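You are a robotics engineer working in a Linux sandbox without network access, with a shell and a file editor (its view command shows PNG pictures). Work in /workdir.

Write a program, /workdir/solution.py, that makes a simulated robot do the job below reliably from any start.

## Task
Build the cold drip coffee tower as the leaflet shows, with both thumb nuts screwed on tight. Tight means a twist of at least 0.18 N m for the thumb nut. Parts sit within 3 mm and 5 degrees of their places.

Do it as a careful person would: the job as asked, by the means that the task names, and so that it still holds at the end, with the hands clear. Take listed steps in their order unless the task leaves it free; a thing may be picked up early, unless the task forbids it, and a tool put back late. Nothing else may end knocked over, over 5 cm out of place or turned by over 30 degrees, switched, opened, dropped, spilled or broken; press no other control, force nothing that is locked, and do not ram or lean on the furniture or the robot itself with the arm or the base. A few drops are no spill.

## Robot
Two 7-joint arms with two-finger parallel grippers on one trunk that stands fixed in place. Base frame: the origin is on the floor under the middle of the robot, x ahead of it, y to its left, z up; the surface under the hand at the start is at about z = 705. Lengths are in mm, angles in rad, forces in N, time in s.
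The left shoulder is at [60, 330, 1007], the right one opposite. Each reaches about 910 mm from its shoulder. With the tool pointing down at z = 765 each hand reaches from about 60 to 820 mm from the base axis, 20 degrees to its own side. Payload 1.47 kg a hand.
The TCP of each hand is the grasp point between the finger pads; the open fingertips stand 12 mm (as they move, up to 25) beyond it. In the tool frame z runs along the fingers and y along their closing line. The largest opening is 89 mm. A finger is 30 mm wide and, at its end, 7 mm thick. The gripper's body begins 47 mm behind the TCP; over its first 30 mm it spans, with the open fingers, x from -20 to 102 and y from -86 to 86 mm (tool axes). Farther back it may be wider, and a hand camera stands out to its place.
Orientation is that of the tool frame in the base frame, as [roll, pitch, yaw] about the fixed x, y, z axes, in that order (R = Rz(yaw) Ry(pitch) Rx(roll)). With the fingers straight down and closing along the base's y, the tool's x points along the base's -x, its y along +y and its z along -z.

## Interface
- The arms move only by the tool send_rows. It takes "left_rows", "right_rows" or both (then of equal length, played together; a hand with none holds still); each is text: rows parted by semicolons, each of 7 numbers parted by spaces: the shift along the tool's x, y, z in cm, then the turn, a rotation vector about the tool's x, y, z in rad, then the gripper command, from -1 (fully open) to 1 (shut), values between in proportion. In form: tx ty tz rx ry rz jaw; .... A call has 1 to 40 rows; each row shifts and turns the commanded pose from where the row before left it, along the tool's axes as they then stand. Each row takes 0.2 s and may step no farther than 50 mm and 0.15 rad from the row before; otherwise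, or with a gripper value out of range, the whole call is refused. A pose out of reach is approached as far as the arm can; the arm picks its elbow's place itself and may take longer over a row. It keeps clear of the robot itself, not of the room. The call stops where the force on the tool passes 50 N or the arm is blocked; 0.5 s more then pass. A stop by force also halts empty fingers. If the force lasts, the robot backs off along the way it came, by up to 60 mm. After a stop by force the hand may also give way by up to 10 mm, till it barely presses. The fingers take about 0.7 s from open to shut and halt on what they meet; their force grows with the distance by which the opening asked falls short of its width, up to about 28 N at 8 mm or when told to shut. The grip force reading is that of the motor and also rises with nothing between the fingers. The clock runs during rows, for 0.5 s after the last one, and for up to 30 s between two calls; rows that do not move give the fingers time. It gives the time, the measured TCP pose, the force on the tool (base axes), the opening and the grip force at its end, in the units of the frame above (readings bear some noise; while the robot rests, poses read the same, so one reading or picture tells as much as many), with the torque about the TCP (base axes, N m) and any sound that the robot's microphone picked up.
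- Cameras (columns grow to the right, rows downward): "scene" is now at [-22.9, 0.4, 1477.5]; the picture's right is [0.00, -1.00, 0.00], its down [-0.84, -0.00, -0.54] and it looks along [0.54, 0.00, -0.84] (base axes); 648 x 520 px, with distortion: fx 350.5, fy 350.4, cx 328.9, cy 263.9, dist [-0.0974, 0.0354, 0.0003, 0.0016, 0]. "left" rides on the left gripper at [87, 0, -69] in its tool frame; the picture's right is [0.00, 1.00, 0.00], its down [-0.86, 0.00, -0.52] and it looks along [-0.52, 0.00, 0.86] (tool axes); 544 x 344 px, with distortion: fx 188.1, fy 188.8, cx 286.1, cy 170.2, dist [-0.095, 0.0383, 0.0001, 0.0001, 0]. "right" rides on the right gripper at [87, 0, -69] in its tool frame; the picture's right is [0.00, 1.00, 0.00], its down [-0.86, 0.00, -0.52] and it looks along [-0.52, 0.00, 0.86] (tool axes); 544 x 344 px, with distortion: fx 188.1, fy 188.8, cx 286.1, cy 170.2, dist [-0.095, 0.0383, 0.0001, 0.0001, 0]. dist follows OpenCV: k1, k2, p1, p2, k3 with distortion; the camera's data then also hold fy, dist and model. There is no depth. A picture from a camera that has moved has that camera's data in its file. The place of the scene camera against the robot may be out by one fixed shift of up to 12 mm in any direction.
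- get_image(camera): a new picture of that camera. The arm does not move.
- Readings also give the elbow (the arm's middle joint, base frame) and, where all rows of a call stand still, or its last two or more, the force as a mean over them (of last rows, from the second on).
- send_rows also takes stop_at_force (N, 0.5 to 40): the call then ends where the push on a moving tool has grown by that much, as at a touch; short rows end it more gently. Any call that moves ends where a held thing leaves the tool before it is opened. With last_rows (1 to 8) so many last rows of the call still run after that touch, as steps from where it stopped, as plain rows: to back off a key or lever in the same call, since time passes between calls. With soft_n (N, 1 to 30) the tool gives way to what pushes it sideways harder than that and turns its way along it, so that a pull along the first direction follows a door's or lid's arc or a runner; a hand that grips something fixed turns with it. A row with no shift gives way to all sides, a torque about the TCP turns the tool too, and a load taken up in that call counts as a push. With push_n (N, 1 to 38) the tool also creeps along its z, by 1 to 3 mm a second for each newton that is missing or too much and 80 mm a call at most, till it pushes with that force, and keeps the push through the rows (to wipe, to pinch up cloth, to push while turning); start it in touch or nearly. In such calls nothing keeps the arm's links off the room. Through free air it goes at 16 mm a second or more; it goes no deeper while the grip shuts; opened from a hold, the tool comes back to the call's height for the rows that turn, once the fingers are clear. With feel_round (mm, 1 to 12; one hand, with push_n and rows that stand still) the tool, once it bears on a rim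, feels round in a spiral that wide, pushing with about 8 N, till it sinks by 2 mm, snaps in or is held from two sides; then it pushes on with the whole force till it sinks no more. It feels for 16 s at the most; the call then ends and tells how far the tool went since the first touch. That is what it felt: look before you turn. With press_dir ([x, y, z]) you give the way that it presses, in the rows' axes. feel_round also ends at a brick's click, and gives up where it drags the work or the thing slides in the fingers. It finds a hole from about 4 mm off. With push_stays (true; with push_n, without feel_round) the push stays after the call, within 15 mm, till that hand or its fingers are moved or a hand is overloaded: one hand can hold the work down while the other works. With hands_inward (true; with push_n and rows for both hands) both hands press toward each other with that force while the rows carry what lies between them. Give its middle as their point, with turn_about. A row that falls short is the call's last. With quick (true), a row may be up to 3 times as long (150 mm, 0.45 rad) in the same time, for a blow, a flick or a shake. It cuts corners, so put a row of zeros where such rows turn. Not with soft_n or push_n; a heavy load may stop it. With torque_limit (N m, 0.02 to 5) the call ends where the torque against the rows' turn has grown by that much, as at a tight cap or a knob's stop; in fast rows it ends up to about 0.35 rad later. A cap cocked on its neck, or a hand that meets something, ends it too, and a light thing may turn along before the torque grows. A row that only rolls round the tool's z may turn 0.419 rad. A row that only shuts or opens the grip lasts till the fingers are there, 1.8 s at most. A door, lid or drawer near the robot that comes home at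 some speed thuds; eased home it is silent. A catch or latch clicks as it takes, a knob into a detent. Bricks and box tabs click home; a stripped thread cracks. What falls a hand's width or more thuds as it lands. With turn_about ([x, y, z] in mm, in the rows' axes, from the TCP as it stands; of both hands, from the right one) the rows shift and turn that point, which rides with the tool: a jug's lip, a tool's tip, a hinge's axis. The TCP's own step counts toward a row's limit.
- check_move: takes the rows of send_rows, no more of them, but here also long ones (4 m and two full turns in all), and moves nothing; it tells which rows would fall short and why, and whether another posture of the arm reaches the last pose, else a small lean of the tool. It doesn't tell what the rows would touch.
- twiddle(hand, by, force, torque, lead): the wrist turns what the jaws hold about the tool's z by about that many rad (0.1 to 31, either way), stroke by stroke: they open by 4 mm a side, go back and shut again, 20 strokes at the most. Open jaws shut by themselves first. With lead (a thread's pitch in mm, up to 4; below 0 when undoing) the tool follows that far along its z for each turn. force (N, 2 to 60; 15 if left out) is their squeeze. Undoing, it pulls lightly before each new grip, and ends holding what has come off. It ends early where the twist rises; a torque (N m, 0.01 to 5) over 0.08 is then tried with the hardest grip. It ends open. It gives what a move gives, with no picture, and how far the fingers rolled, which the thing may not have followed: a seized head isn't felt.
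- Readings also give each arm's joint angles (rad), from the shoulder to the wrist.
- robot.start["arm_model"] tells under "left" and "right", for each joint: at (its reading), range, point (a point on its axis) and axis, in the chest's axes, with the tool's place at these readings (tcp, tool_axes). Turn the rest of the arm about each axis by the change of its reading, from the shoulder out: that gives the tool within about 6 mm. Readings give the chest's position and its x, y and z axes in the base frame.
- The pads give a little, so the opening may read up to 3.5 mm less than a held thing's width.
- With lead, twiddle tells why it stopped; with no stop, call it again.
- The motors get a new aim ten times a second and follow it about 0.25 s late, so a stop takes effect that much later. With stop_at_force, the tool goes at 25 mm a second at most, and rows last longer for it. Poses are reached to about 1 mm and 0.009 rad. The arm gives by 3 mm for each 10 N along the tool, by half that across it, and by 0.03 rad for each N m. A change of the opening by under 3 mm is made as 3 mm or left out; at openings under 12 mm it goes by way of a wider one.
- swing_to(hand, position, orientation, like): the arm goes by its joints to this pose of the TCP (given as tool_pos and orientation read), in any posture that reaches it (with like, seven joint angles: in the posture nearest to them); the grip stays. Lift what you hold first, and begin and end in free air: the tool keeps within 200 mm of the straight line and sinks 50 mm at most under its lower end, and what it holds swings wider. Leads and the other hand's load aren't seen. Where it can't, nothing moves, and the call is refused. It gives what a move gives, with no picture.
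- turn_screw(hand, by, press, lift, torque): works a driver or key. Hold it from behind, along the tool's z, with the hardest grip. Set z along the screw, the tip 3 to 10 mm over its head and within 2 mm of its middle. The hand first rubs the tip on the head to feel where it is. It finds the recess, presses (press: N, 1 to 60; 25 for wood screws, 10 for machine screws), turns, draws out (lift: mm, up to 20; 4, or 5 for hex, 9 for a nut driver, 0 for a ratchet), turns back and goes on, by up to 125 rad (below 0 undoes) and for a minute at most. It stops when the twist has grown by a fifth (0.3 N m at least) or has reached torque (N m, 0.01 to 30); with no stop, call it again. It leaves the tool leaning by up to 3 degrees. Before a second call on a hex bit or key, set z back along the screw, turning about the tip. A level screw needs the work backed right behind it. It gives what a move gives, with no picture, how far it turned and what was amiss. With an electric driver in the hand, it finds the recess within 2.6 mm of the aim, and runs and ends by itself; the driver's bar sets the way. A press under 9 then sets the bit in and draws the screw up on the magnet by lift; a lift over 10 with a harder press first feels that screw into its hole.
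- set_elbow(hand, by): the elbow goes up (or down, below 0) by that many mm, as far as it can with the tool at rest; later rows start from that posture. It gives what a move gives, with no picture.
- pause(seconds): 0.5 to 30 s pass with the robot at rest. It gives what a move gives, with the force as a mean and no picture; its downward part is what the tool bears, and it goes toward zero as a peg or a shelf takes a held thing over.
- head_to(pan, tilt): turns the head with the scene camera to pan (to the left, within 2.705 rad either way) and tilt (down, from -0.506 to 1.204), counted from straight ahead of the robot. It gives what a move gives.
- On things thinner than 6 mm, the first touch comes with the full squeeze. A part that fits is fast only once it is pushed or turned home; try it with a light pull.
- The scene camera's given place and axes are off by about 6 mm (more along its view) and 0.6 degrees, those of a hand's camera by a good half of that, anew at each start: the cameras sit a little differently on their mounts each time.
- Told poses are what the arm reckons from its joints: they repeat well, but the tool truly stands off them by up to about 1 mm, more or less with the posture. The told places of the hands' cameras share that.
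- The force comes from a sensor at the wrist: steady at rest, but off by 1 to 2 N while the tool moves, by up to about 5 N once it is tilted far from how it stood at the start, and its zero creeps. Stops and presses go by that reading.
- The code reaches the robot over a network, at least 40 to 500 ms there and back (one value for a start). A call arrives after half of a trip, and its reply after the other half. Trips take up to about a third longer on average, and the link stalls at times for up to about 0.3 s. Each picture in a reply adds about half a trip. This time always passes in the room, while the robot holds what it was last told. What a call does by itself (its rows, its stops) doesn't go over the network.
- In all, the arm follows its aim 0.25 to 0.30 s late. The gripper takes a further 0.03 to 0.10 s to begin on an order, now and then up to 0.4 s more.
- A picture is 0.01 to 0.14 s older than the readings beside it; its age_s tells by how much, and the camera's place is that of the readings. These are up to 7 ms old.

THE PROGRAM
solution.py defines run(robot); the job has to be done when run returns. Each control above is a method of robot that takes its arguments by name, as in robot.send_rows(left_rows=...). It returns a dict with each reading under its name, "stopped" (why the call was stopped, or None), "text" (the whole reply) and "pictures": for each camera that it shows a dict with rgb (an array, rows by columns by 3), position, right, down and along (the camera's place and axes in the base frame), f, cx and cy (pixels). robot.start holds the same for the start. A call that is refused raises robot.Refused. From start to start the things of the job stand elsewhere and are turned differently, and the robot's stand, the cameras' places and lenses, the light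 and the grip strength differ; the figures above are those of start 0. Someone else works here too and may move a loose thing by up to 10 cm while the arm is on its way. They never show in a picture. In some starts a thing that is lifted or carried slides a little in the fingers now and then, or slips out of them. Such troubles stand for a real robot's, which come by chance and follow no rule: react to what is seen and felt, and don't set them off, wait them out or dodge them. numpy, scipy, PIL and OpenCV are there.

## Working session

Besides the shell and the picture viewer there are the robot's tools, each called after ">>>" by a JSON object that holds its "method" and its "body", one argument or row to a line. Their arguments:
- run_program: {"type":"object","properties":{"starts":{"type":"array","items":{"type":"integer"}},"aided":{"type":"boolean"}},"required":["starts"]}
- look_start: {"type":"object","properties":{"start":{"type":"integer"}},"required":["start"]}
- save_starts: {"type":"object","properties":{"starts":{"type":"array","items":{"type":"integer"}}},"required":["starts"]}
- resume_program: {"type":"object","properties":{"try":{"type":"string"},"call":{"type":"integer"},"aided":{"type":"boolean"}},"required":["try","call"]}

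Start 0 reads:
clock: 0.0
left_tool_pos: [456.8, 202.4, 987.0]
left_orientation: [3.142, 0.0, -3.142]
left_wrist_force: [0.0, 0.0, 0.0]
left_ft_torque: [0.0, 0.0, 0.0]
left_finger_gap: 88.9
left_grip_force: 0.1
left_joint angles: [1.426, -0.372, -0.997, 2.171, -0.333, 1.199, -2.553]
left_elbow: [92.0, 414.9, 1290.2]
right_tool_pos: [440.4, -140.4, 1033.4]
right_orientation: [3.142, -0.002, 3.141]
right_wrist_force: [0.0, 0.0, 0.0]
right_ft_torque: [0.0, 0.0, 0.0]
right_finger_gap: 88.9
right_grip_force: 0.0
right_joint angles: [1.456, -0.3, -0.876, 2.039, -0.237, 1.307, -2.478]
right_elbow: [94.1, -389.0, 1296.9]
chest position: [0.1, -0.2, 1007.1]
chest axes: [[1.0, 0.0, 0.0], [0.0, 1.0, 0.0], [0.0, 0.0, 1.0]]
head pan, tilt: [0.005, 1.004]
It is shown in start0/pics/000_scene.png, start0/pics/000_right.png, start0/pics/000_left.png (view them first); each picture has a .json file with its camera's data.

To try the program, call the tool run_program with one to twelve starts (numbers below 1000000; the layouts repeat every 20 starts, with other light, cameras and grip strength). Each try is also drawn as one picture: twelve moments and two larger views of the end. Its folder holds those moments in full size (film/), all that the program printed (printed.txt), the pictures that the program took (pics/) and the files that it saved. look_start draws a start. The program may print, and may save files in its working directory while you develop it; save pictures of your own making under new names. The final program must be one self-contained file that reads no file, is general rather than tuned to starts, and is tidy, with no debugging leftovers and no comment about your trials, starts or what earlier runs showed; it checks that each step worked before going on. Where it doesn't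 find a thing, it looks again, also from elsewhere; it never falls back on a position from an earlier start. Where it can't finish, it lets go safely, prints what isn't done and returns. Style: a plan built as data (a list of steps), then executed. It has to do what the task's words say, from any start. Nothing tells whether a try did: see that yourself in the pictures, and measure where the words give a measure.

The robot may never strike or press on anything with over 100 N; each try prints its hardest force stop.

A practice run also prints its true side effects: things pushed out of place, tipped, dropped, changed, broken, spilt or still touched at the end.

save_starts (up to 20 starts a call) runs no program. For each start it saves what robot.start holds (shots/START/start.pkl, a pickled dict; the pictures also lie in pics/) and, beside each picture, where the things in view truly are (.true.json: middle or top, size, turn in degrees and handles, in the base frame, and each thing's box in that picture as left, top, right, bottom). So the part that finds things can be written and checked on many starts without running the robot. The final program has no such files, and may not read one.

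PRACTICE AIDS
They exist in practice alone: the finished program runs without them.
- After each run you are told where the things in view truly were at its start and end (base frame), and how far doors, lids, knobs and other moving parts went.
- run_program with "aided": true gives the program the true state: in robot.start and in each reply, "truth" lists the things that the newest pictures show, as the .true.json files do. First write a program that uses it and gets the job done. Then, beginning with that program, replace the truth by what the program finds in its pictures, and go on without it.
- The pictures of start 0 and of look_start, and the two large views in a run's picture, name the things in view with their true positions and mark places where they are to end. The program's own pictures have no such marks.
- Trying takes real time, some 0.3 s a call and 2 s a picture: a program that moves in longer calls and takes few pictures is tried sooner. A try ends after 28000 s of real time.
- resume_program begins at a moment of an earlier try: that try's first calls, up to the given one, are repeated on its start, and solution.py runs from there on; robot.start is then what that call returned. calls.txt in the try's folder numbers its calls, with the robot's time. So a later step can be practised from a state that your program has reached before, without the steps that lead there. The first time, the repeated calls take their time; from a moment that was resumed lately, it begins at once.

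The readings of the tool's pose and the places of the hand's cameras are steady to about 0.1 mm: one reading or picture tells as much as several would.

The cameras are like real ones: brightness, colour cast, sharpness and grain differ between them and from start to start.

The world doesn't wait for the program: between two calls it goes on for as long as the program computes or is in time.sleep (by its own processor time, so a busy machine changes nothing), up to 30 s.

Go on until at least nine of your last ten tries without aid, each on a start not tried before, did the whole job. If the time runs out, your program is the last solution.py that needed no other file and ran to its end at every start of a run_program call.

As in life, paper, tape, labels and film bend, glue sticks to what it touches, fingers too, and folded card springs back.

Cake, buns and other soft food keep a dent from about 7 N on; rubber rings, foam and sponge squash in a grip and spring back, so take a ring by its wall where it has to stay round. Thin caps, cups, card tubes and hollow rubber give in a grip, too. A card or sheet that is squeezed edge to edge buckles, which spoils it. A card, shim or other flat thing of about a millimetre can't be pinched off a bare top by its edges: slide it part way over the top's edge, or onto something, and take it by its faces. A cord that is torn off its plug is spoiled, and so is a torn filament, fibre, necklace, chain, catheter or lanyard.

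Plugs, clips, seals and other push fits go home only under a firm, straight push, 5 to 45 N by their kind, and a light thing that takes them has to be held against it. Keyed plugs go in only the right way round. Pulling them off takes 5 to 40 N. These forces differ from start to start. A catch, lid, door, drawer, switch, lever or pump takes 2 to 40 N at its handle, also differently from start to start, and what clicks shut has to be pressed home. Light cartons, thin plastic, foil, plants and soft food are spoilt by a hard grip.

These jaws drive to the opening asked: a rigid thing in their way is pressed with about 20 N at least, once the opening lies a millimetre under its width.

```bash
cd /workdir; ls -laR . | head -50; cat start0/pics/*.json; nproc; free -g
```

```text
.:
total 16
drwxr-xr-x  4 agent agent 4096 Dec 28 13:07 .
drwxr-xr-x 22 root  root  4096 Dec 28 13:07 ..
drwxr-xr-x  2 agent agent 4096 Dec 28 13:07 pics
drwxr-xr-x  3 agent agent 4096 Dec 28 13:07 start0

./pics:
total 8
drwxr-xr-x 2 agent agent 4096 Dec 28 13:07 .
drwxr-xr-x 4 agent agent 4096 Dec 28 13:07 ..

./start0:
total 12
drwxr-xr-x 3 agent agent 4096 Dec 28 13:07 .
drwxr-xr-x 4 agent agent 4096 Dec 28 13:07 ..
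drwxr-xr-x 2 agent agent 4096 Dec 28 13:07 pics

./start0/pics:
total 1128
drwxr-xr-x 2 agent agent   4096 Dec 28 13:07 .
drwxr-xr-x 3 agent agent   4096 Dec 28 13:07 ..
-rw-r--r-- 1 agent agent    270 Jan  1  1970 000_left.json
-rw-r--r-- 1 agent agent 315725 Jan  1  1970 000_left.png
-rw-r--r-- 1 agent agent    269 Jan  1  1970 000_right.json
-rw-r--r-- 1 agent agent 324774 Jan  1  1970 000_right.png
-rw-r--r-- 1 agent agent    269 Jan  1  1970 000_scene.json
-rw-r--r-- 1 agent agent 484257 Jan  1  1970 000_scene.png
{"position": [369.9, 202.6, 1055.8], "right": [-0.0007, 1.0, 0.0018], "down": [0.8564, -0.0003, 0.5163], "along": [0.5163, 0.002, -0.8564], "f": 188.1, "cx": 286.1, "cy": 170.2, "fy": 188.8, "dist": [-0.095, 0.0383, 0.0001, 0.0001, 0], "model": "radial", "age_s": 0.045}{"position": [353.4, -141.5, 1102.3], "right": [-0.001, 1.0, 0.0021], "down": [0.857, -0.0002, 0.5153], "along": [0.5153, 0.0022, -0.857], "f": 188.1, "cx": 286.1, "cy": 170.2, "fy": 188.8, "dist": [-0.095, 0.0383, 0.0001, 0.0001, 0], "model": "radial", "age_s": 0.046}{"position": [-22.9, 0.4, 1477.5], "right": [0.0044, -1.0, 0.0], "down": [-0.8433, -0.0037, -0.5374], "along": [0.5374, 0.0024, -0.8434], "f": 350.5, "cx": 328.9, "cy": 263.9, "fy": 350.4, "dist": [-0.0974, 0.0354, 0.0003, 0.0016, 0], "model": "radial", "age_s": 0.041}2
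               total        used        free      shared  buff/cache   available
Mem:               3           0           3           0           0           3
Swap:              0           0           0
```

View /workdir/start0/pics/000_scene.png

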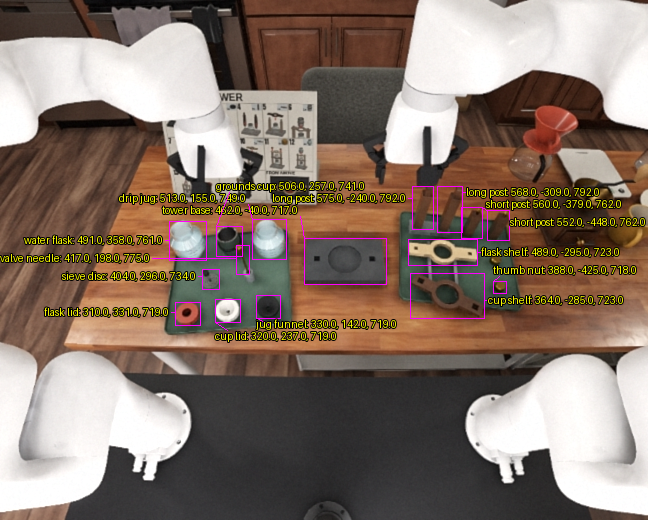

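View /workdir/start0/pics/000_left.png

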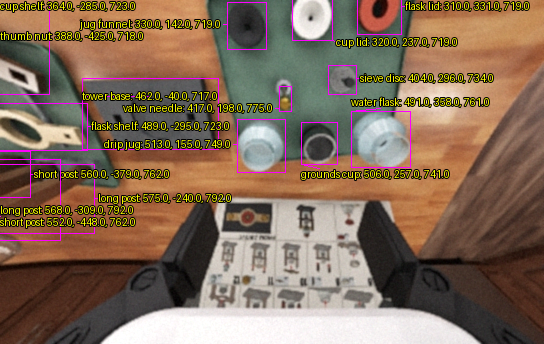

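View /workdir/start0/pics/000_right.png

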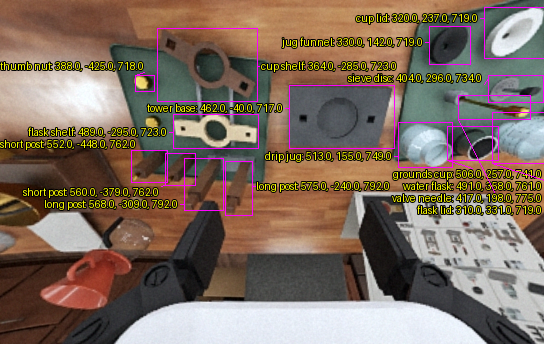

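>>> {"method": "save_starts", "body": {
  "starts": [0,1,2,3,4,5,6,7,8,9,10,11,12,13,14,15,16,17,18,19]
}}

```text
shots/0: start.pkl, pics/000_scene.true.json, pics/000_right.true.json, pics/000_left.true.json
shots/1: start.pkl, pics/000_scene.true.json, pics/000_right.true.json, pics/000_left.true.json
shots/2: start.pkl, pics/000_scene.true.json, pics/000_right.true.json, pics/000_left.true.json
shots/3: start.pkl, pics/000_scene.true.json, pics/000_right.true.json, pics/000_left.true.json
shots/4: start.pkl, pics/000_scene.true.json, pics/000_right.true.json, pics/000_left.true.json
shots/5: start.pkl, pics/000_scene.true.json, pics/000_right.true.json, pics/000_left.true.json
shots/6: start.pkl, pics/000_scene.true.json, pics/000_right.true.json, pics/000_left.true.json
shots/7: start.pkl, pics/000_scene.true.json, pics/000_right.true.json, pics/000_left.true.json
shots/8: start.pkl, pics/000_scene.true.json, pics/000_right.true.json, pics/000_left.true.json
shots/9: start.pkl, pics/000_scene.true.json, pics/000_right.true.json, pics/000_left.true.json
shots/10: start.pkl, pics/000_scene.true.json, pics/000_right.true.json, pics/000_left.true.json
shots/11: start.pkl, pics/000_scene.true.json, pics/000_right.true.json, pics/000_left.true.json
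shots/12: start.pkl, pics/000_scene.true.json, pics/000_right.true.json, pics/000_left.true.json
shots/13: start.pkl, pics/000_scene.true.json, pics/000_right.true.json, pics/000_left.true.json
shots/14: start.pkl, pics/000_scene.true.json, pics/000_right.true.json, pics/000_left.true.json
shots/15: start.pkl, pics/000_scene.true.json, pics/000_right.true.json, pics/000_left.true.json
shots/16: start.pkl, pics/000_scene.true.json, pics/000_right.true.json, pics/000_left.true.json
shots/17: start.pkl, pics/000_scene.true.json, pics/000_right.true.json, pics/000_left.true.json
shots/18: start.pkl, pics/000_scene.true.json, pics/000_right.true.json, pics/000_left.true.json
shots/19: start.pkl, pics/000_scene.true.json, pics/000_right.true.json, pics/000_left.true.json
```

```bash
cd /workdir; ls -R shots/0; cat shots/0/pics/000_scene.true.json; python3 -c "
import pickle
s=pickle.load(open('shots/0/start.pkl','rb'))
for k,v in s.items():
    if k=='pictures':
        for c,p in v.items(): print(c,{a:(b if a!='rgb' else b.shape) for a,b in p.items()})
    else: print(k,repr(v))
"; python3 -c "import cv2,scipy,numpy,sys;print(cv2.__version__,scipy.__version__,numpy.__version__,sys.version)"; pip list 2>/dev/null
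```

```text
shots/0:
pics
start.pkl

shots/0/pics:
000_left.json
000_left.png
000_left.true.json
000_right.json
000_right.png
000_right.true.json
000_scene.json
000_scene.png
000_scene.true.json
{"time_s": 0.0, "things": [{"name": "tower base", "centre": [462.0, -40.0, 717.0], "size": [200.0, 124.0, 24.0], "yaw": -90.0, "tilt": 0, "foot_top_z": [705.0, 729.0], "box": [304, 238, 386, 284]}, {"name": "long post", "centre": [575.0, -240.0, 792.0], "size": [24.0, 24.0, 165.0], "yaw": -96.0, "tilt": 0, "foot_top_z": [710.0, 875.0], "box": [412, 186, 433, 229]}, {"name": "short post", "centre": [560.0, -379.0, 762.0], "size": [24.0, 24.0, 107.0], "yaw": -96.0, "tilt": 0, "foot_top_z": [709.0, 816.0], "box": [461, 207, 482, 238]}, {"name": "long post", "centre": [568.0, -309.0, 792.0], "size": [24.0, 24.0, 165.0], "yaw": -96.0, "tilt": 0, "foot_top_z": [710.0, 875.0], "box": [437, 186, 462, 232]}, {"name": "short post", "centre": [552.0, -448.0, 762.0], "size": [24.0, 24.0, 107.0], "yaw": -96.0, "tilt": 0, "foot_top_z": [709.0, 816.0], "box": [487, 210, 509, 240]}, {"name": "drip jug", "centre": [513.0, 155.0, 749.0], "size": [82.0, 82.0, 80.0], "yaw": -84.0, "tilt": 0, "foot_top_z": [709.0, 789.0], "box": [252, 219, 286, 259]}, {"name": "jug funnel", "centre": [330.0, 142.0, 719.0], "size": [54.0, 54.0, 20.0], "yaw": -84.0, "tilt": 0, "foot_top_z": [709.0, 729.0], "box": [256, 295, 280, 318]}, {"name": "cup shelf", "centre": [364.0, -285.0, 723.0], "size": [176.0, 78.0, 12.0], "yaw": 60.0, "tilt": 0, "foot_top_z": [717.0, 729.0], "box": [410, 273, 484, 318]}, {"name": "grounds cup", "centre": [506.0, 257.0, 741.0], "size": [62.0, 62.0, 64.0], "yaw": -84.0, "tilt": 0, "foot_top_z": [709.0, 773.0], "box": [216, 226, 242, 256]}, {"name": "sieve disc", "centre": [404.0, 296.0, 734.0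], "size": [45.0, 45.0, 50.0], "yaw": -84.0, "tilt": 0, "foot_top_z": [709.0, 759.0], "box": [202, 269, 219, 289]}, {"name": "cup lid", "centre": [320.0, 237.0, 719.0], "size": [55.0, 55.0, 20.0], "yaw": -84.0, "tilt": 0, "foot_top_z": [709.0, 729.0], "box": [215, 299, 240, 322]}, {"name": "flask shelf", "centre": [489.0, -295.0, 723.0], "size": [176.0, 72.0, 12.0], "yaw": -96.0, "tilt": 0, "foot_top_z": [717.0, 729.0], "box": [408, 239, 477, 265]}, {"name": "water flask", "centre": [491.0, 358.0, 761.0], "size": [82.0, 82.0, 104.0], "yaw": -84.0, "tilt": 0, "foot_top_z": [709.0, 813.0], "box": [169, 221, 206, 260]}, {"name": "valve needle", "centre": [417.0, 198.0, 775.0], "size": [14.0, 14.0, 132.0], "yaw": -84.0, "tilt": 2, "foot_top_z": [709.0, 841.0], "box": [236, 245, 249, 274]}, {"name": "flask lid", "centre": [310.0, 331.0, 719.0], "size": [54.0, 54.0, 20.0], "yaw": -84.0, "tilt": 0, "foot_top_z": [709.0, 729.0], "box": [175, 302, 200, 325]}, {"name": "thumb nut", "centre": [388.0, -425.0, 718.0], "size": [26.0, 26.0, 18.0], "yaw": -96.0, "tilt": 0, "foot_top_z": [709.0, 727.0], "box": [493, 281, 506, 293]}]}stopped None
text 'clock: 0.0\nleft_tool_pos: [456.8, 202.4, 987.0]\nleft_orientation: [3.142, 0.0, -3.142]\nleft_wrist_force: [0.0, 0.0, 0.0]\nleft_ft_torque: [0.0, 0.0, 0.0]\nleft_finger_gap: 88.9\nleft_grip_force: 0.1\nleft_joint angles: [1.426, -0.372, -0.997, 2.171, -0.333, 1.199, -2.553]\nleft_elbow: [92.0, 414.9, 1290.2]\nright_tool_pos: [440.4, -140.4, 1033.4]\nright_orientation: [3.142, -0.002, 3.141]\nright_wrist_force: [0.0, 0.0, 0.0]\nright_ft_torque: [0.0, 0.0, 0.0]\nright_finger_gap: 88.9\nright_grip_force: 0.0\nright_joint angles: [1.456, -0.3, -0.876, 2.039, -0.237, 1.307, -2.478]\nright_elbow: [94.1, -389.0, 1296.9]\nchest position: [0.1, -0.2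, 1007.1]\nchest axes: [[1.0, 0.0, 0.0], [0.0, 1.0, 0.0], [0.0, 0.0, 1.0]]\nhead pan, tilt: [0.005, 1.004]'
clock 0.0
left_tool_pos [456.8, 202.4, 987.0]
left_orientation [3.142, 0.0, -3.142]
left_wrist_force [0.0, 0.0, 0.0]
left_ft_torque [0.0, 0.0, 0.0]
left_finger_gap 88.9
left_grip_force 0.1
left_joint angles [1.426, -0.372, -0.997, 2.171, -0.333, 1.199, -2.553]
left_elbow [92.0, 414.9, 1290.2]
right_tool_pos [440.4, -140.4, 1033.4]
right_orientation [3.142, -0.002, 3.141]
right_wrist_force [0.0, 0.0, 0.0]
right_ft_torque [0.0, 0.0, 0.0]
right_finger_gap 88.9
right_grip_force 0.0
right_joint angles [1.456, -0.3, -0.876, 2.039, -0.237, 1.307, -2.478]
right_elbow [94.1, -389.0, 1296.9]
chest position [0.1, -0.2, 1007.1]
chest axes [[1.0, 0.0, 0.0], [0.0, 1.0, 0.0], [0.0, 0.0, 1.0]]
head pan, tilt [0.005, 1.004]
scene {'position': array([-2.2900e+01,  4.0000e-01,  1.4775e+03]), 'right': array([ 0.0044, -1.    ,  0.    ]), 'down': array([-0.8433, -0.0037, -0.5374]), 'along': array([ 0.5374,  0.0024, -0.8434]), 'f': 350.5, 'cx': 328.9, 'cy': 263.9, 'fy': 350.4, 'dist': array([-0.0974,  0.0354,  0.0003,  0.0016,  0.    ]), 'model': 'radial', 'age_s': 0.041, 'rgb': (520, 648, 3)}
right {'position': array([ 353.4, -141.5, 1102.3]), 'right': array([-0.001 ,  1.    ,  0.0021]), 'down': array([ 8.570e-01, -2.000e-04,  5.153e-01]), 'along': array([ 0.5153,  0.0022, -0.857 ]), 'f': 188.1, 'cx': 286.1, 'cy': 170.2, 'fy': 188.8, 'dist': array([-0.095 ,  0.0383,  0.0001,  0.0001,  0.    ]), 'model': 'radial', 'age_s': 0.046, 'rgb': (344, 544, 3)}
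left {'position': array([ 369.9,  202.6, 1055.8]), 'right': array([-7.0e-04,  1.0e+00,  1.8e-03]), 'down': array([ 8.564e-01, -3.000e-04,  5.163e-01]), 'along': array([ 0.5163,  0.002 , -0.8564]), 'f': 188.1, 'cx': 286.1, 'cy': 170.2, 'fy': 188.8, 'dist': array([-0.095 ,  0.0383,  0.0001,  0.0001,  0.    ]), 'model': 'radial', 'age_s': 0.045, 'rgb': (344, 544, 3)}
arm_model {'left': {'at': [1.42611, -0.37176, -0.99571, 2.17189, -0.33336, 1.19817, -2.55254], 'range': [[-3.05433, 3.05433], [-2.02458, 2.05949], [-3.05433, 3.05433], [-0.05236, 3.15905], [-3.05433, 3.05433], [-1.65806, 3.10669], [-3.05433, 3.05433]], 'point': [[60.0, 330.0, 0.0], [60.0, 330.0, 0.0], [44.7, 435.3, 273.0], [92.1, 415.3, 283.4], [393.7, 244.5, 226.9], [393.7, 244.5, 226.9], [456.9, 202.3, 129.9]], 'axis': [[0.0, 0.0, -1.0], [0.9896, 0.1441, 0.0], [0.0523, -0.3594, -0.9317], [0.4255, 0.8521, -0.3048], [-0.7747, 0.5171, 0.364], [0.5551, 0.8318, -0.0001], [0.0, 0.0001, 1.0]], 'slides': [False, False, False, False, False, False, False], 'tcp': [456.9, 202.3, -19.9], 'tool_axes': [[-1.0, -0.0004, 0.0], [-0.0004, 1.0, -0.0001], [0.0, -0.0001, -1.0]]}, 'right': {'at': [1.45508, -0.30072, -0.87668, 2.03802, -0.23684, 1.30743, -2.47854], 'range': [[-3.05433, 3.05433], [-2.02458, 2.05949], [-3.05433, 3.05433], [-0.05236, 3.15905], [-3.05433, 3.05433], [-1.65806, 3.10669], [-3.05433, 3.05433]], 'point': [[60.0, -330.0, 0.0], [60.0, -330.0, 0.0], [50.0, -416.2, 279.8], [93.8, -389.0, 289.8], [380.9, -187.5, 273.1], [380.9, -187.5, 273.1], [440.6, -140.6, 176.1]], 'axis': [[0.0, 0.0, 1.0], [-0.9933, 0.1155, 0.0], [-0.0342, -0.2943, 0.9551], [-0.5506, 0.8031, 0.2277], [0.7601, 0.5951, -0.2609], [-0.6162, 0.7876, 0.0012], [-0.0012, 0.0006, -1.0]], 'slides': [False, False, False, False, False, False, False], 'tcp':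 [440.4, -140.5, 26.3], 'tool_axes': [[-1.0, -0.0008, 0.0012], [-0.0008, 1.0, 0.0006], [-0.0012, 0.0006, -1.0]]}}
4.12.0 1.16.1 2.3.5 3.13.15 (main, Aug  5 2026, 12:25:43) [GCC 15.3.0]
```

```bash
cd /workdir; mkdir -p tmp; python3 -c "
import cv2,numpy as np
ims=[cv2.imread(f'shots/{i}/pics/000_scene.png')[60:380] for i in range(20)]
for k in range(3):
    sub=ims[k*8:k*8+8]
    while len(sub)<8: sub.append(np.zeros_like(ims[0]))
    cv2.imwrite(f'tmp/m{k}.png',np.vstack([np.hstack(sub[j*2:j*2+2]) for j in range(4)]))
"; python3 - <<'E'
import json
for i in range(20):
    t=json.load(open(f'/workdir/shots/{i}/pics/000_scene.true.json'))['things']
    print(i, '; '.join(f"{x['name']} {[int(v) for v in x['centre']]} {int(x['yaw'])}" for x in t))
E
```

```text
0 tower base [462, -40, 717] -90; long post [575, -240, 792] -96; short post [560, -379, 762] -96; long post [568, -309, 792] -96; short post [552, -448, 762] -96; drip jug [513, 155, 749] -84; jug funnel [330, 142, 719] -84; cup shelf [364, -285, 723] 60; grounds cup [506, 257, 741] -84; sieve disc [404, 296, 734] -84; cup lid [320, 237, 719] -84; flask shelf [489, -295, 723] -96; water flask [491, 358, 761] -84; valve needle [417, 198, 775] -84; flask lid [310, 331, 719] -84; thumb nut [388, -425, 718] -96
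1 tower base [460, 27, 717] -91; long post [534, -184, 792] -97; short post [516, -323, 762] -97; long post [525, -253, 792] -97; short post [507, -392, 762] -97; drip jug [540, 193, 749] -90; jug funnel [357, 200, 719] -90; cup shelf [364, -228, 723] -97; grounds cup [544, 295, 741] -90; sieve disc [447, 345, 734] -90; cup lid [357, 295, 719] -90; flask shelf [446, -238, 723] -97; water flask [540, 397, 761] -90; valve needle [449, 246, 775] -90; flask lid [357, 390, 719] -90; thumb nut [344, -366, 718] -97
2 tower base [503, 16, 717] -102; long post [536, -180, 792] -81; short post [558, -319, 762] -81; long post [547, -249, 792] -81; short post [569, -388, 762] -81; drip jug [623, 200, 749] -88; jug funnel [440, 199, 719] -88; cup shelf [322, -146, 721] 79; grounds cup [623, 302, 741] -88; sieve disc [524, 348, 734] -88; cup lid [436, 294, 719] -88; flask shelf [467, -257, 723] -81; water flask [614, 403, 761] -88; valve needle [530, 249, 775] -88; flask lid [432, 389, 719] -88; thumb nut [405, -409, 718] -81
3 tower base [491, -140, 717] -80; long post [600, -337, 792] -86; short post [609, -477, 762] -86; long post [605, -407, 792] -86; short post [614, -546, 762] -86; drip jug [562, 53, 749] -85; jug funnel [379, 45, 719] -85; cup shelf [352, -393, 718] -87; grounds cup [558, 155, 741] -85; sieve disc [457, 197, 734] -85; cup lid [372, 140, 719] -85; flask shelf [525, -407, 723] -86; water flask [546, 256, 761] -85; valve needle [468, 98, 775] -85; flask lid [364, 234, 719] -85; thumb nut [449, -552, 718] -86
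4 tower base [495, -155, 717] -88; long post [588, -345, 792] -92; short post [583, -485, 762] -92; long post [586, -415, 792] -92; short post [581, -555, 762] -92; drip jug [567, 26, 749] -97; jug funnel [386, 56, 719] -97; cup shelf [360, -393, 723] 51; grounds cup [583, 127, 741] -97; sieve disc [493, 189, 734] -97; cup lid [398, 150, 719] -97; flask shelf [506, -408, 723] -92; water flask [592, 229, 761] -97; valve needle [483, 90, 775] -97; flask lid [410, 245, 719] -97; thumb nut [416, -545, 718] -92
5 tower base [426, -156, 717] -93; long post [476, -324, 792] -91; short post [475, -464, 762] -91; long post [475, -394, 792] -91; short post [474, -534, 762] -91; drip jug [493, 39, 749] -95; jug funnel [311, 63, 719] -95; cup shelf [243, -294, 721] -57; grounds cup [506, 140, 741] -95; sieve disc [414, 199, 734] -95; cup lid [320, 157, 719] -95; flask shelf [396, -388, 723] -91; water flask [512, 242, 761] -95; valve needle [408, 100, 775] -95; flask lid [329, 252, 719] -95; thumb nut [309, -526, 718] -91
6 tower base [446, -96, 717] -96; long post [535, -296, 792] -94; short post [525, -436, 762] -94; long post [530, -366, 792] -94; short post [520, -505, 762] -94; drip jug [523, 103, 749] -86; jug funnel [340, 98, 719] -86; cup shelf [347, -366, 722] 82; grounds cup [521, 205, 741] -86; sieve disc [421, 249, 734] -86; cup lid [334, 193, 719] -86; flask shelf [451, -355, 723] -94; water flask [510, 306, 761] -86; valve needle [430, 150, 775] -86; flask lid [328, 288, 719] -86; thumb nut [356, -489, 718] -94
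7 tower base [470, 14, 717] -96; long post [537, -170, 792] -90; short post [538, -310, 762] -90; long post [538, -240, 792] -90; short post [538, -380, 762] -90; drip jug [556, 198, 749] -91; jug funnel [373, 210, 719] -91; cup shelf [351, -198, 723] 91; grounds cup [562, 300, 741] -91; sieve disc [466, 352, 734] -91; cup lid [375, 304, 719] -91; flask shelf [458, -235, 723] -90; water flask [561, 402, 761] -91; valve needle [467, 253, 775] -91; flask lid [377, 399, 719] -91; thumb nut [373, -376, 718] -90
8 tower base [425, -81, 717] -88; long post [479, -272, 792] -83; short post [495, -411, 762] -83; long post [487, -342, 792] -83; short post [503, -481, 762] -83; drip jug [489, 109, 749] -84; jug funnel [306, 96, 719] -84; cup shelf [278, -229, 721] 94; grounds cup [481, 211, 741] -84; sieve disc [379, 250, 734] -84; cup lid [295, 191, 719] -84; flask shelf [407, -346, 723] -83; water flask [466, 312, 761] -84; valve needle [393, 152, 775] -84; flask lid [285, 285, 719] -84; thumb nut [339, -495, 718] -83
9 tower base [575, -91, 717] -93; long post [657, -289, 792] -87; short post [664, -429, 762] -87; long post [661, -359, 792] -87; short post [667, -499, 762] -87; drip jug [661, 97, 749] -88; jug funnel [478, 99, 719] -88; cup shelf [389, -181, 711] 99; grounds cup [662, 200, 741] -88; sieve disc [564, 247, 734] -88; cup lid [475, 194, 719] -88; flask shelf [581, -358, 723] -87; water flask [655, 301, 761] -88; valve needle [569, 148, 775] -88; flask lid [473, 289, 719] -88; thumb nut [502, -502, 718] -87
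10 tower base [544, -47, 717] -78; long post [595, -229, 792] -77; short post [626, -365, 762] -77; long post [611, -297, 792] -77; short post [641, -434, 762] -77; drip jug [658, 138, 749] -89; jug funnel [475, 142, 719] -89; cup shelf [451, -328, 723] -77; grounds cup [661, 240, 741] -89; sieve disc [563, 288, 734] -89; cup lid [474, 237, 719] -89; flask shelf [531, -310, 723] -77; water flask [656, 341, 761] -89; valve needle [567, 189, 775] -89; flask lid [473, 332, 719] -89; thumb nut [479, -465, 718] -77
11 tower base [572, -97, 717] -87; long post [629, -291, 792] -89; short post [631, -431, 762] -89; long post [630, -361, 792] -89; short post [633, -501, 762] -89; drip jug [610, 94, 749] -87; jug funnel [427, 92, 719] -87; cup shelf [436, -350, 723] 79; grounds cup [609, 196, 741] -87; sieve disc [510, 241, 734] -87; cup lid [422, 187, 719] -87; flask shelf [550, -357, 723] -89; water flask [600, 298, 761] -87; valve needle [517, 143, 775] -87; flask lid [418, 282, 719] -87; thumb nut [467, -498, 718] -89
12 tower base [534, -146, 717] -81; long post [646, -333, 792] -86; short post [655, -473, 762] -86; long post [650, -403, 792] -86; short post [660, -543, 762] -86; drip jug [658, 33, 749] -95; jug funnel [477, 57, 719] -95; cup shelf [487, -409, 723] -86; grounds cup [672, 134, 741] -95; sieve disc [580, 193, 734] -95; cup lid [485, 151, 719] -95; flask shelf [570, -404, 723] -86; water flask [677, 236, 761] -95; valve needle [573, 94, 775] -95; flask lid [494, 246, 719] -95; thumb nut [495, -549, 718] -86
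13 tower base [566, -95, 717] -87; long post [646, -275, 792] -93; short post [638, -415, 762] -93; long post [642, -345, 792] -93; short post [634, -485, 762] -93; drip jug [613, 105, 749] -87; jug funnel [430, 103, 719] -87; cup shelf [479, -330, 723] -93; grounds cup [612, 207, 741] -87; sieve disc [513, 252, 734] -87; cup lid [425, 198, 719] -87; flask shelf [562, -335, 723] -93; water flask [603, 308, 761] -87; valve needle [520, 153, 775] -87; flask lid [421, 293, 719] -87; thumb nut [469, -470, 718] -93
14 tower base [504, -101, 717] -90; long post [572, -270, 792] -83; short post [589, -409, 762] -83; long post [580, -339, 792] -83; short post [598, -478, 762] -83; drip jug [548, 80, 749] -101; jug funnel [370, 122, 719] -101; cup shelf [418, -355, 723] -83; grounds cup [572, 179, 741] -101; sieve disc [486, 247, 734] -101; cup lid [388, 216, 719] -101; flask shelf [500, -345, 723] -83; water flask [587, 280, 761] -101; valve needle [469, 150, 775] -101; flask lid [407, 309, 719] -101; thumb nut [434, -494, 718] -83
15 tower base [573, 15, 717] -102; long post [655, -178, 792] -83; short post [672, -317, 762] -83; long post [664, -248, 792] -83; short post [680, -387, 762] -83; drip jug [632, 196, 749] -93; jug funnel [449, 212, 719] -93; cup shelf [453, -270, 723] -48; grounds cup [641, 297, 741] -93; sieve disc [547, 352, 734] -93; cup lid [454, 307, 719] -93; flask shelf [584, -252, 723] -83; water flask [643, 399, 761] -93; valve needle [544, 253, 775] -93; flask lid [459, 402, 719] -93; thumb nut [515, -401, 718] -83
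16 tower base [452, -77, 717] -87; long post [512, -280, 792] -84; short post [526, -419, 762] -84; long post [519, -349, 792] -84; short post [534, -489, 762] -84; drip jug [535, 95, 749] -91; jug funnel [352, 106, 719] -91; cup shelf [256, -244, 717] 98; grounds cup [541, 197, 741] -91; sieve disc [445, 249, 734] -91; cup lid [354, 201, 719] -91; flask shelf [439, -353, 723] -84; water flask [539, 299, 761] -91; valve needle [445, 150, 775] -91; flask lid [356, 296, 719] -91; thumb nut [369, -501, 718] -84
17 tower base [553, 48, 717] -88; long post [644, -140, 792] -96; short post [630, -280, 762] -96; long post [637, -210, 792] -96; short post [622, -349, 762] -96; drip jug [624, 250, 749] -86; jug funnel [441, 244, 719] -86; cup shelf [409, -127, 720] -103; grounds cup [621, 352, 741] -86; sieve disc [520, 395, 734] -86; cup lid [434, 339, 719] -86; flask shelf [558, -197, 723] -96; water flask [609, 454, 761] -86; valve needle [530, 297, 775] -86; flask lid [427, 434, 719] -86; thumb nut [459, -328, 718] -96
18 tower base [442, 15, 717] -87; long post [553, -193, 792] -96; short post [539, -332, 762] -96; long post [546, -263, 792] -96; short post [532, -402, 762] -96; drip jug [524, 199, 749] -86; jug funnel [341, 193, 719] -86; cup shelf [309, -240, 721] 117; grounds cup [521, 301, 741] -86; sieve disc [421, 344, 734] -86; cup lid [334, 288, 719] -86; flask shelf [467, -250, 723] -96; water flask [510, 402, 761] -86; valve needle [430, 245, 775] -86; flask lid [328, 382, 719] -86; thumb nut [368, -380, 718] -96
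19 tower base [484, 5, 717] -100; long post [603, -179, 792] -86; short post [612, -319, 762] -86; long post [607, -249, 792] -86; short post [616, -389, 762] -86; drip jug [572, 197, 749] -91; jug funnel [389, 207, 719] -91; cup shelf [444, -255, 723] -86; grounds cup [577, 299, 741] -91; sieve disc [481, 350, 734] -91; cup lid [390, 302, 719] -91; flask shelf [527, -249, 723] -86; water flask [575, 401, 761] -91; valve needle [482, 251, 775] -91; flask lid [392, 397, 719] -91; thumb nut [451, -395, 718] -86
```

View /workdir/tmp/m0.png

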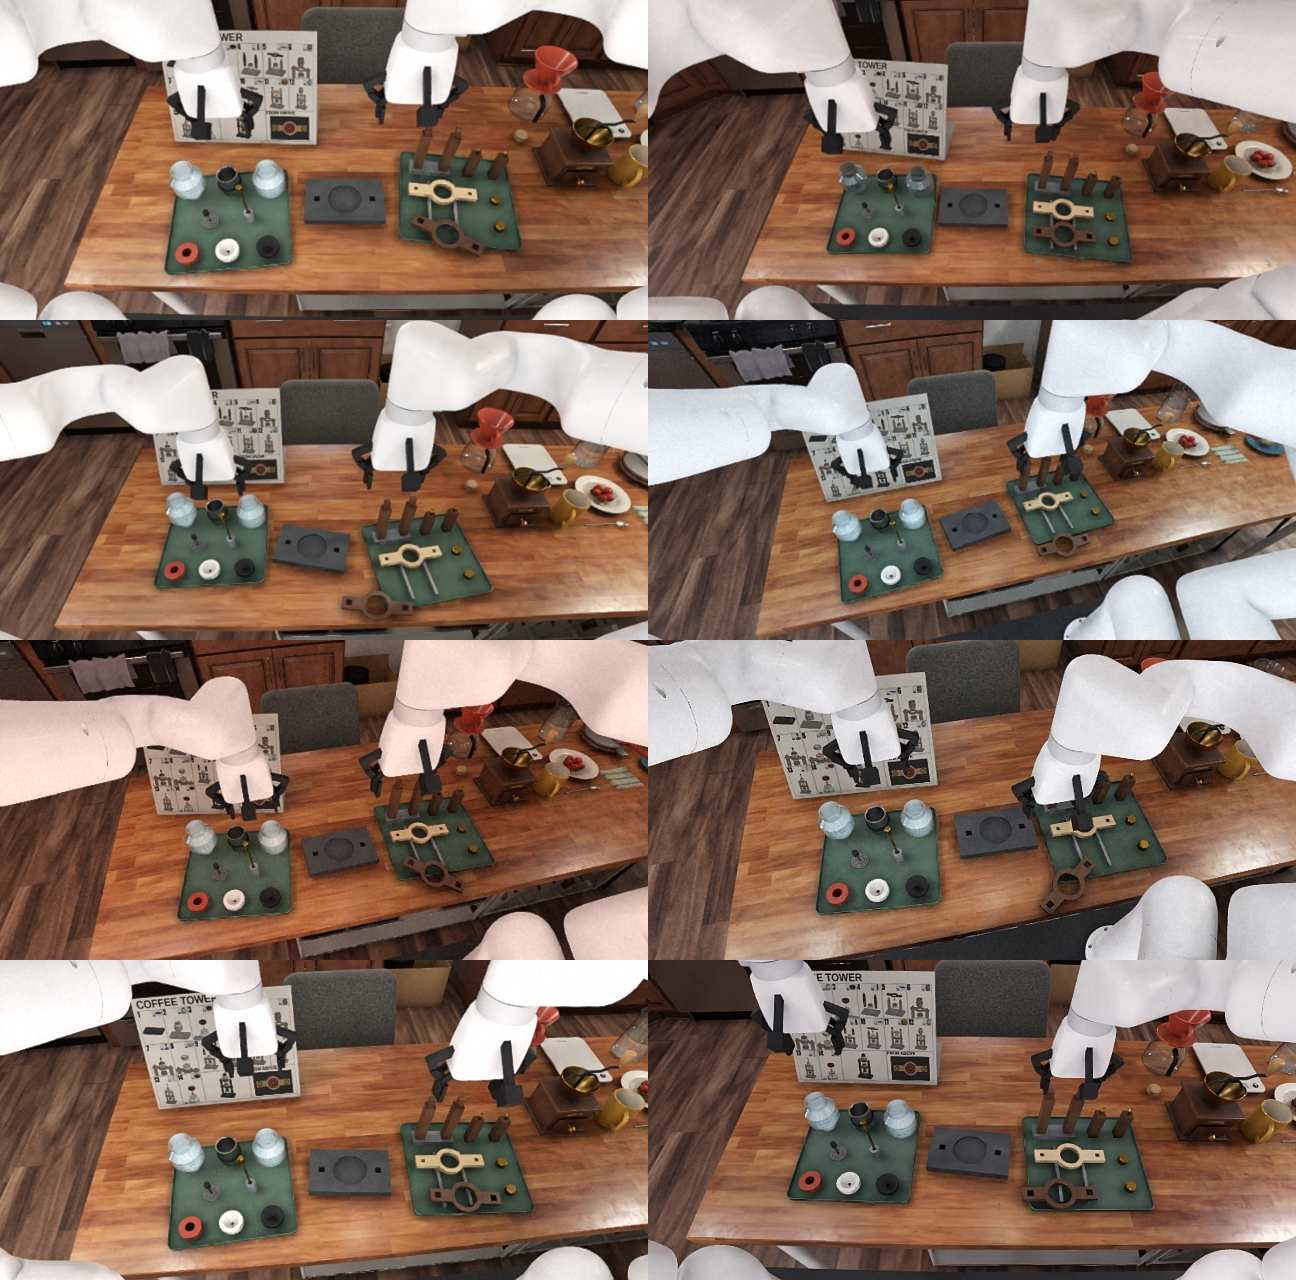

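View /workdir/tmp/m1.png

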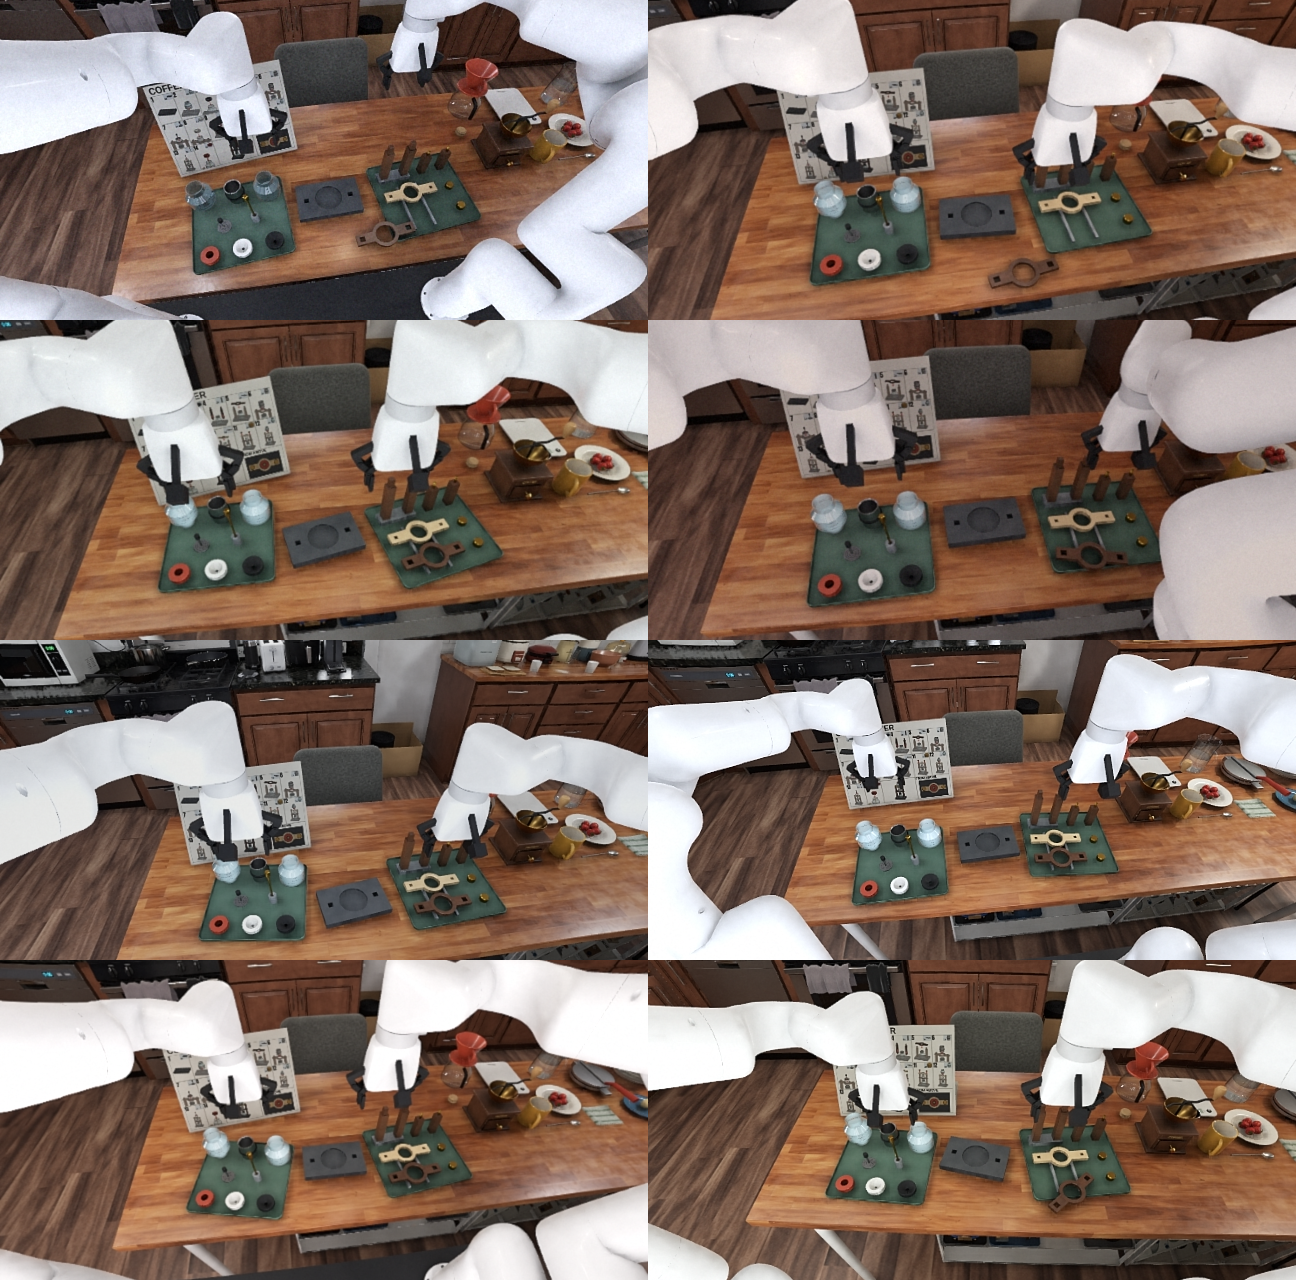

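View /workdir/tmp/m2.png

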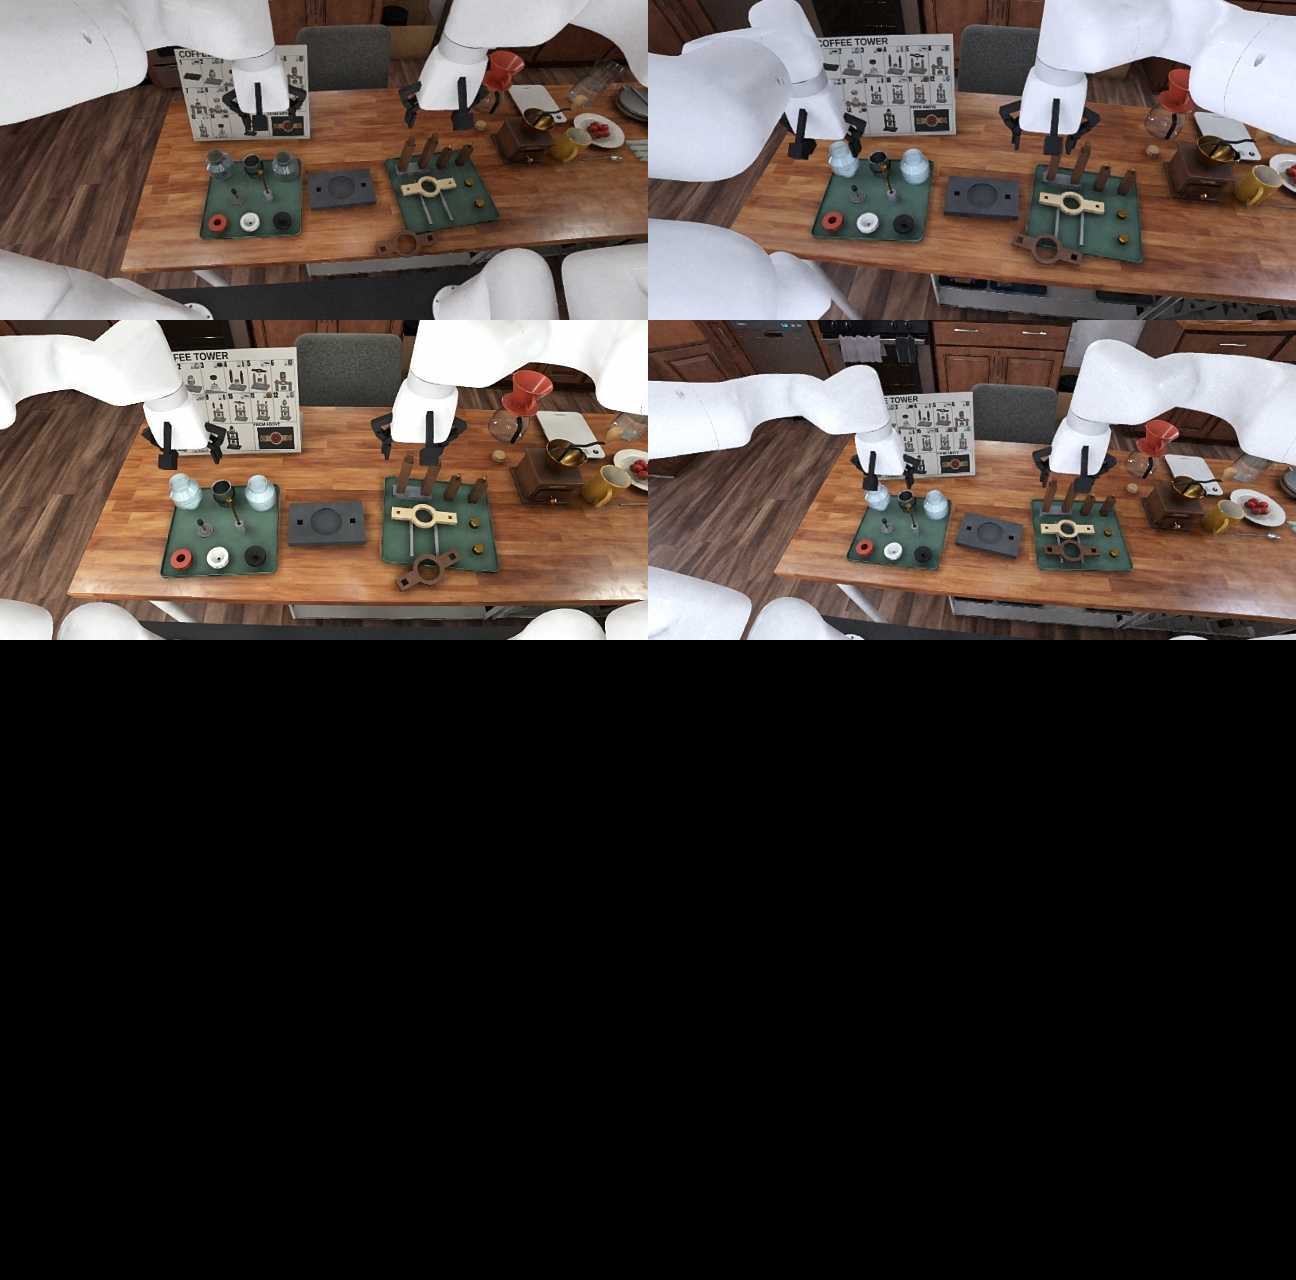

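```bash
cd /workdir; cat > lib.py <<'E'
import numpy as np, cv2, json, pickle
from scipy.spatial.transform import Rotation as Rot
def project(p, X):
    X=np.atleast_2d(X)-p['position']
    z=X@p['along']; x=X@p['right']/z; y=X@p['down']/z
    k1,k2,p1,p2,k3=p['dist']; r2=x*x+y*y; g=1+k1*r2+k2*r2*r2+k3*r2**3
    xd=x*g+2*p1*x*y+p2*(r2+2*x*x); yd=y*g+p1*(r2+2*y*y)+2*p2*x*y
    return np.stack([p['f']*xd+p['cx'],p['fy']*yd+p['cy']],1)
def rays(p, uv):
    K=np.array([[p['f'],0,p['cx']],[0,p['fy'],p['cy']],[0,0,1.]])
    n=cv2.undistortPointsIter(np.array(uv,float).reshape(-1,1,2),K,np.array(p['dist'],float),None,None,(3,50,1e-9)).reshape(-1,2)
    return n[:,:1]*p['right']+n[:,1:]*p['down']+p['along']
def onplane(p,uv,z):
    d=rays(p,uv); return p['position']+d*((z-p['position'][2])/d[:,2:])
def loadpic(path):
    p=json.load(open(path[:-4]+'.json'))
    for k in ('position','right','down','along','dist'): p[k]=np.array(p[k],float)
    p['rgb']=cv2.imread(path)[:,:,::-1].copy()
    return p
E
python3 - <<'E'
from lib import *
p=loadpic('shots/0/pics/000_scene.png')
print(onplane(p,[(172,205),(317,205),(70,345),(150,145),(600,145)],705))
for z in (850,900,950): print(onplane(p,[(163,92),(318,92)],z))
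E
```

```text
[[ 677.18578351  475.23653342  705.        ]
 [ 674.34113482   38.49953561  705.        ]
 [ 237.39979152  619.92978475  705.        ]
 [ 959.30309046  630.41600781  705.        ]
 [ 978.02803127 -962.6518551   705.        ]]
[[1045.61508213  551.97669092  850.        ]
 [1028.10859104   40.32755112  850.        ]]
[[960.47443813 508.02635699 900.        ]
 [944.36288658  37.14607294 900.        ]]
[[875.33379414 464.07602305 950.        ]
 [860.61718211  33.96459476 950.        ]]
```

>>> {"method": "look_start", "body": {
  "start": 17
}}

```text
clock: 0.0
left_tool_pos: [441.8, 349.0, 990.5]
left_orientation: [3.138, 0.002, -3.141]
left_wrist_force: [0.0, 0.0, 0.0]
left_ft_torque: [0.0, 0.0, 0.0]
left_finger_gap: 88.8
left_grip_force: 0.1
left_joint angles: [-1.025, -0.492, 0.84, 2.272, 0.377, 1.232, 2.763]
left_elbow: [38.0, 218.1, 1282.2]
right_tool_pos: [458.1, -66.6, 1031.0]
right_orientation: [3.142, 0.0, 3.142]
right_wrist_force: [0.0, 0.0, 0.0]
right_ft_torque: [0.0, 0.0, 0.0]
right_finger_gap: 88.8
right_grip_force: 0.0
right_joint angles: [0.494, -0.005, 0.091, 1.862, 0.0, 1.285, -2.557]
right_elbow: [102.2, -302.0, 1300.0]
chest position: [0.1, -0.1, 1007.1]
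chest axes: [[1.0, 0.0, 0.0], [0.0, 1.0, 0.0], [0.0, 0.0, 1.0]]
head pan, tilt: [0.096, 0.949]
pictures: runs/002_start17/pics/000_scene.png, runs/002_start17/pics/000_right.png, runs/002_start17/pics/000_left.png
```

```bash
cd /workdir; cat > solution.py <<'E'
import numpy as np, pickle, time
from scipy.spatial.transform import Rotation as Rot
DOWN=np.diag([-1.,1,-1])
def pose(r,h): return np.array(r[h+'_tool_pos'],float), Rot.from_euler('xyz',r[h+'_orientation']).as_matrix()
def rows(p0,R0,p1,R1,jaw,step=45):
    rv=Rot.from_matrix(R0.T@R1).as_rotvec()
    n=int(max(1,np.ceil(np.linalg.norm(p1-p0)/step),np.ceil(np.linalg.norm(rv)/0.14)))
    out=[];R=R0
    for i in range(n):
        d=R.T@(p1-p0)/n/10
        out.append(' '.join(f'{v:.5f}' for v in [*d,*(rv/n),jaw])); R=R@Rot.from_rotvec(rv/n).as_matrix()
    return ';'.join(out)
def run(robot):
    last=[robot.start]
    print([a for a in dir(robot) if not a.startswith('_')])
    def go(h,p,R,jaw=-1):
        p0,R0=pose(last[0],h)
        t=time.time()
        r=robot.send_rows(**{h+'_rows':rows(p0,R0,np.array(p,float),R,jaw)}); last[0]=r
        print('GO',h,p,time.time()-t,list(r.keys()),list(r['pictures'].keys())); print(r['text'])
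        return r
    def pic(c):
        t=time.time();r=robot.get_image(camera=c); print('PIC',time.time()-t,list(r.keys()),r['text'])
    Rz=lambda a:Rot.from_euler('z',a,degrees=True).as_matrix()
    Ry=lambda a:Rot.from_euler('y',a,degrees=True).as_matrix()
    go('left',[560,250,1000],Ry(-20)@DOWN,1); pic('left')
    go('left',[640,250,960],Ry(-35)@DOWN,-1); pic('left')
    for y in (390,260,130):
        go('left',[740,y,930],Ry(-35)@DOWN,-1); pic('left')
    for y in (130,260,390):
        go('left',[690,y,860],Ry(-35)@DOWN,-1); pic('left')
    go('left',[600,390,1000],DOWN,-1)
    go('left',[400,500,1000],DOWN,-1); pic('scene')
E
```

```text
(no output)
```

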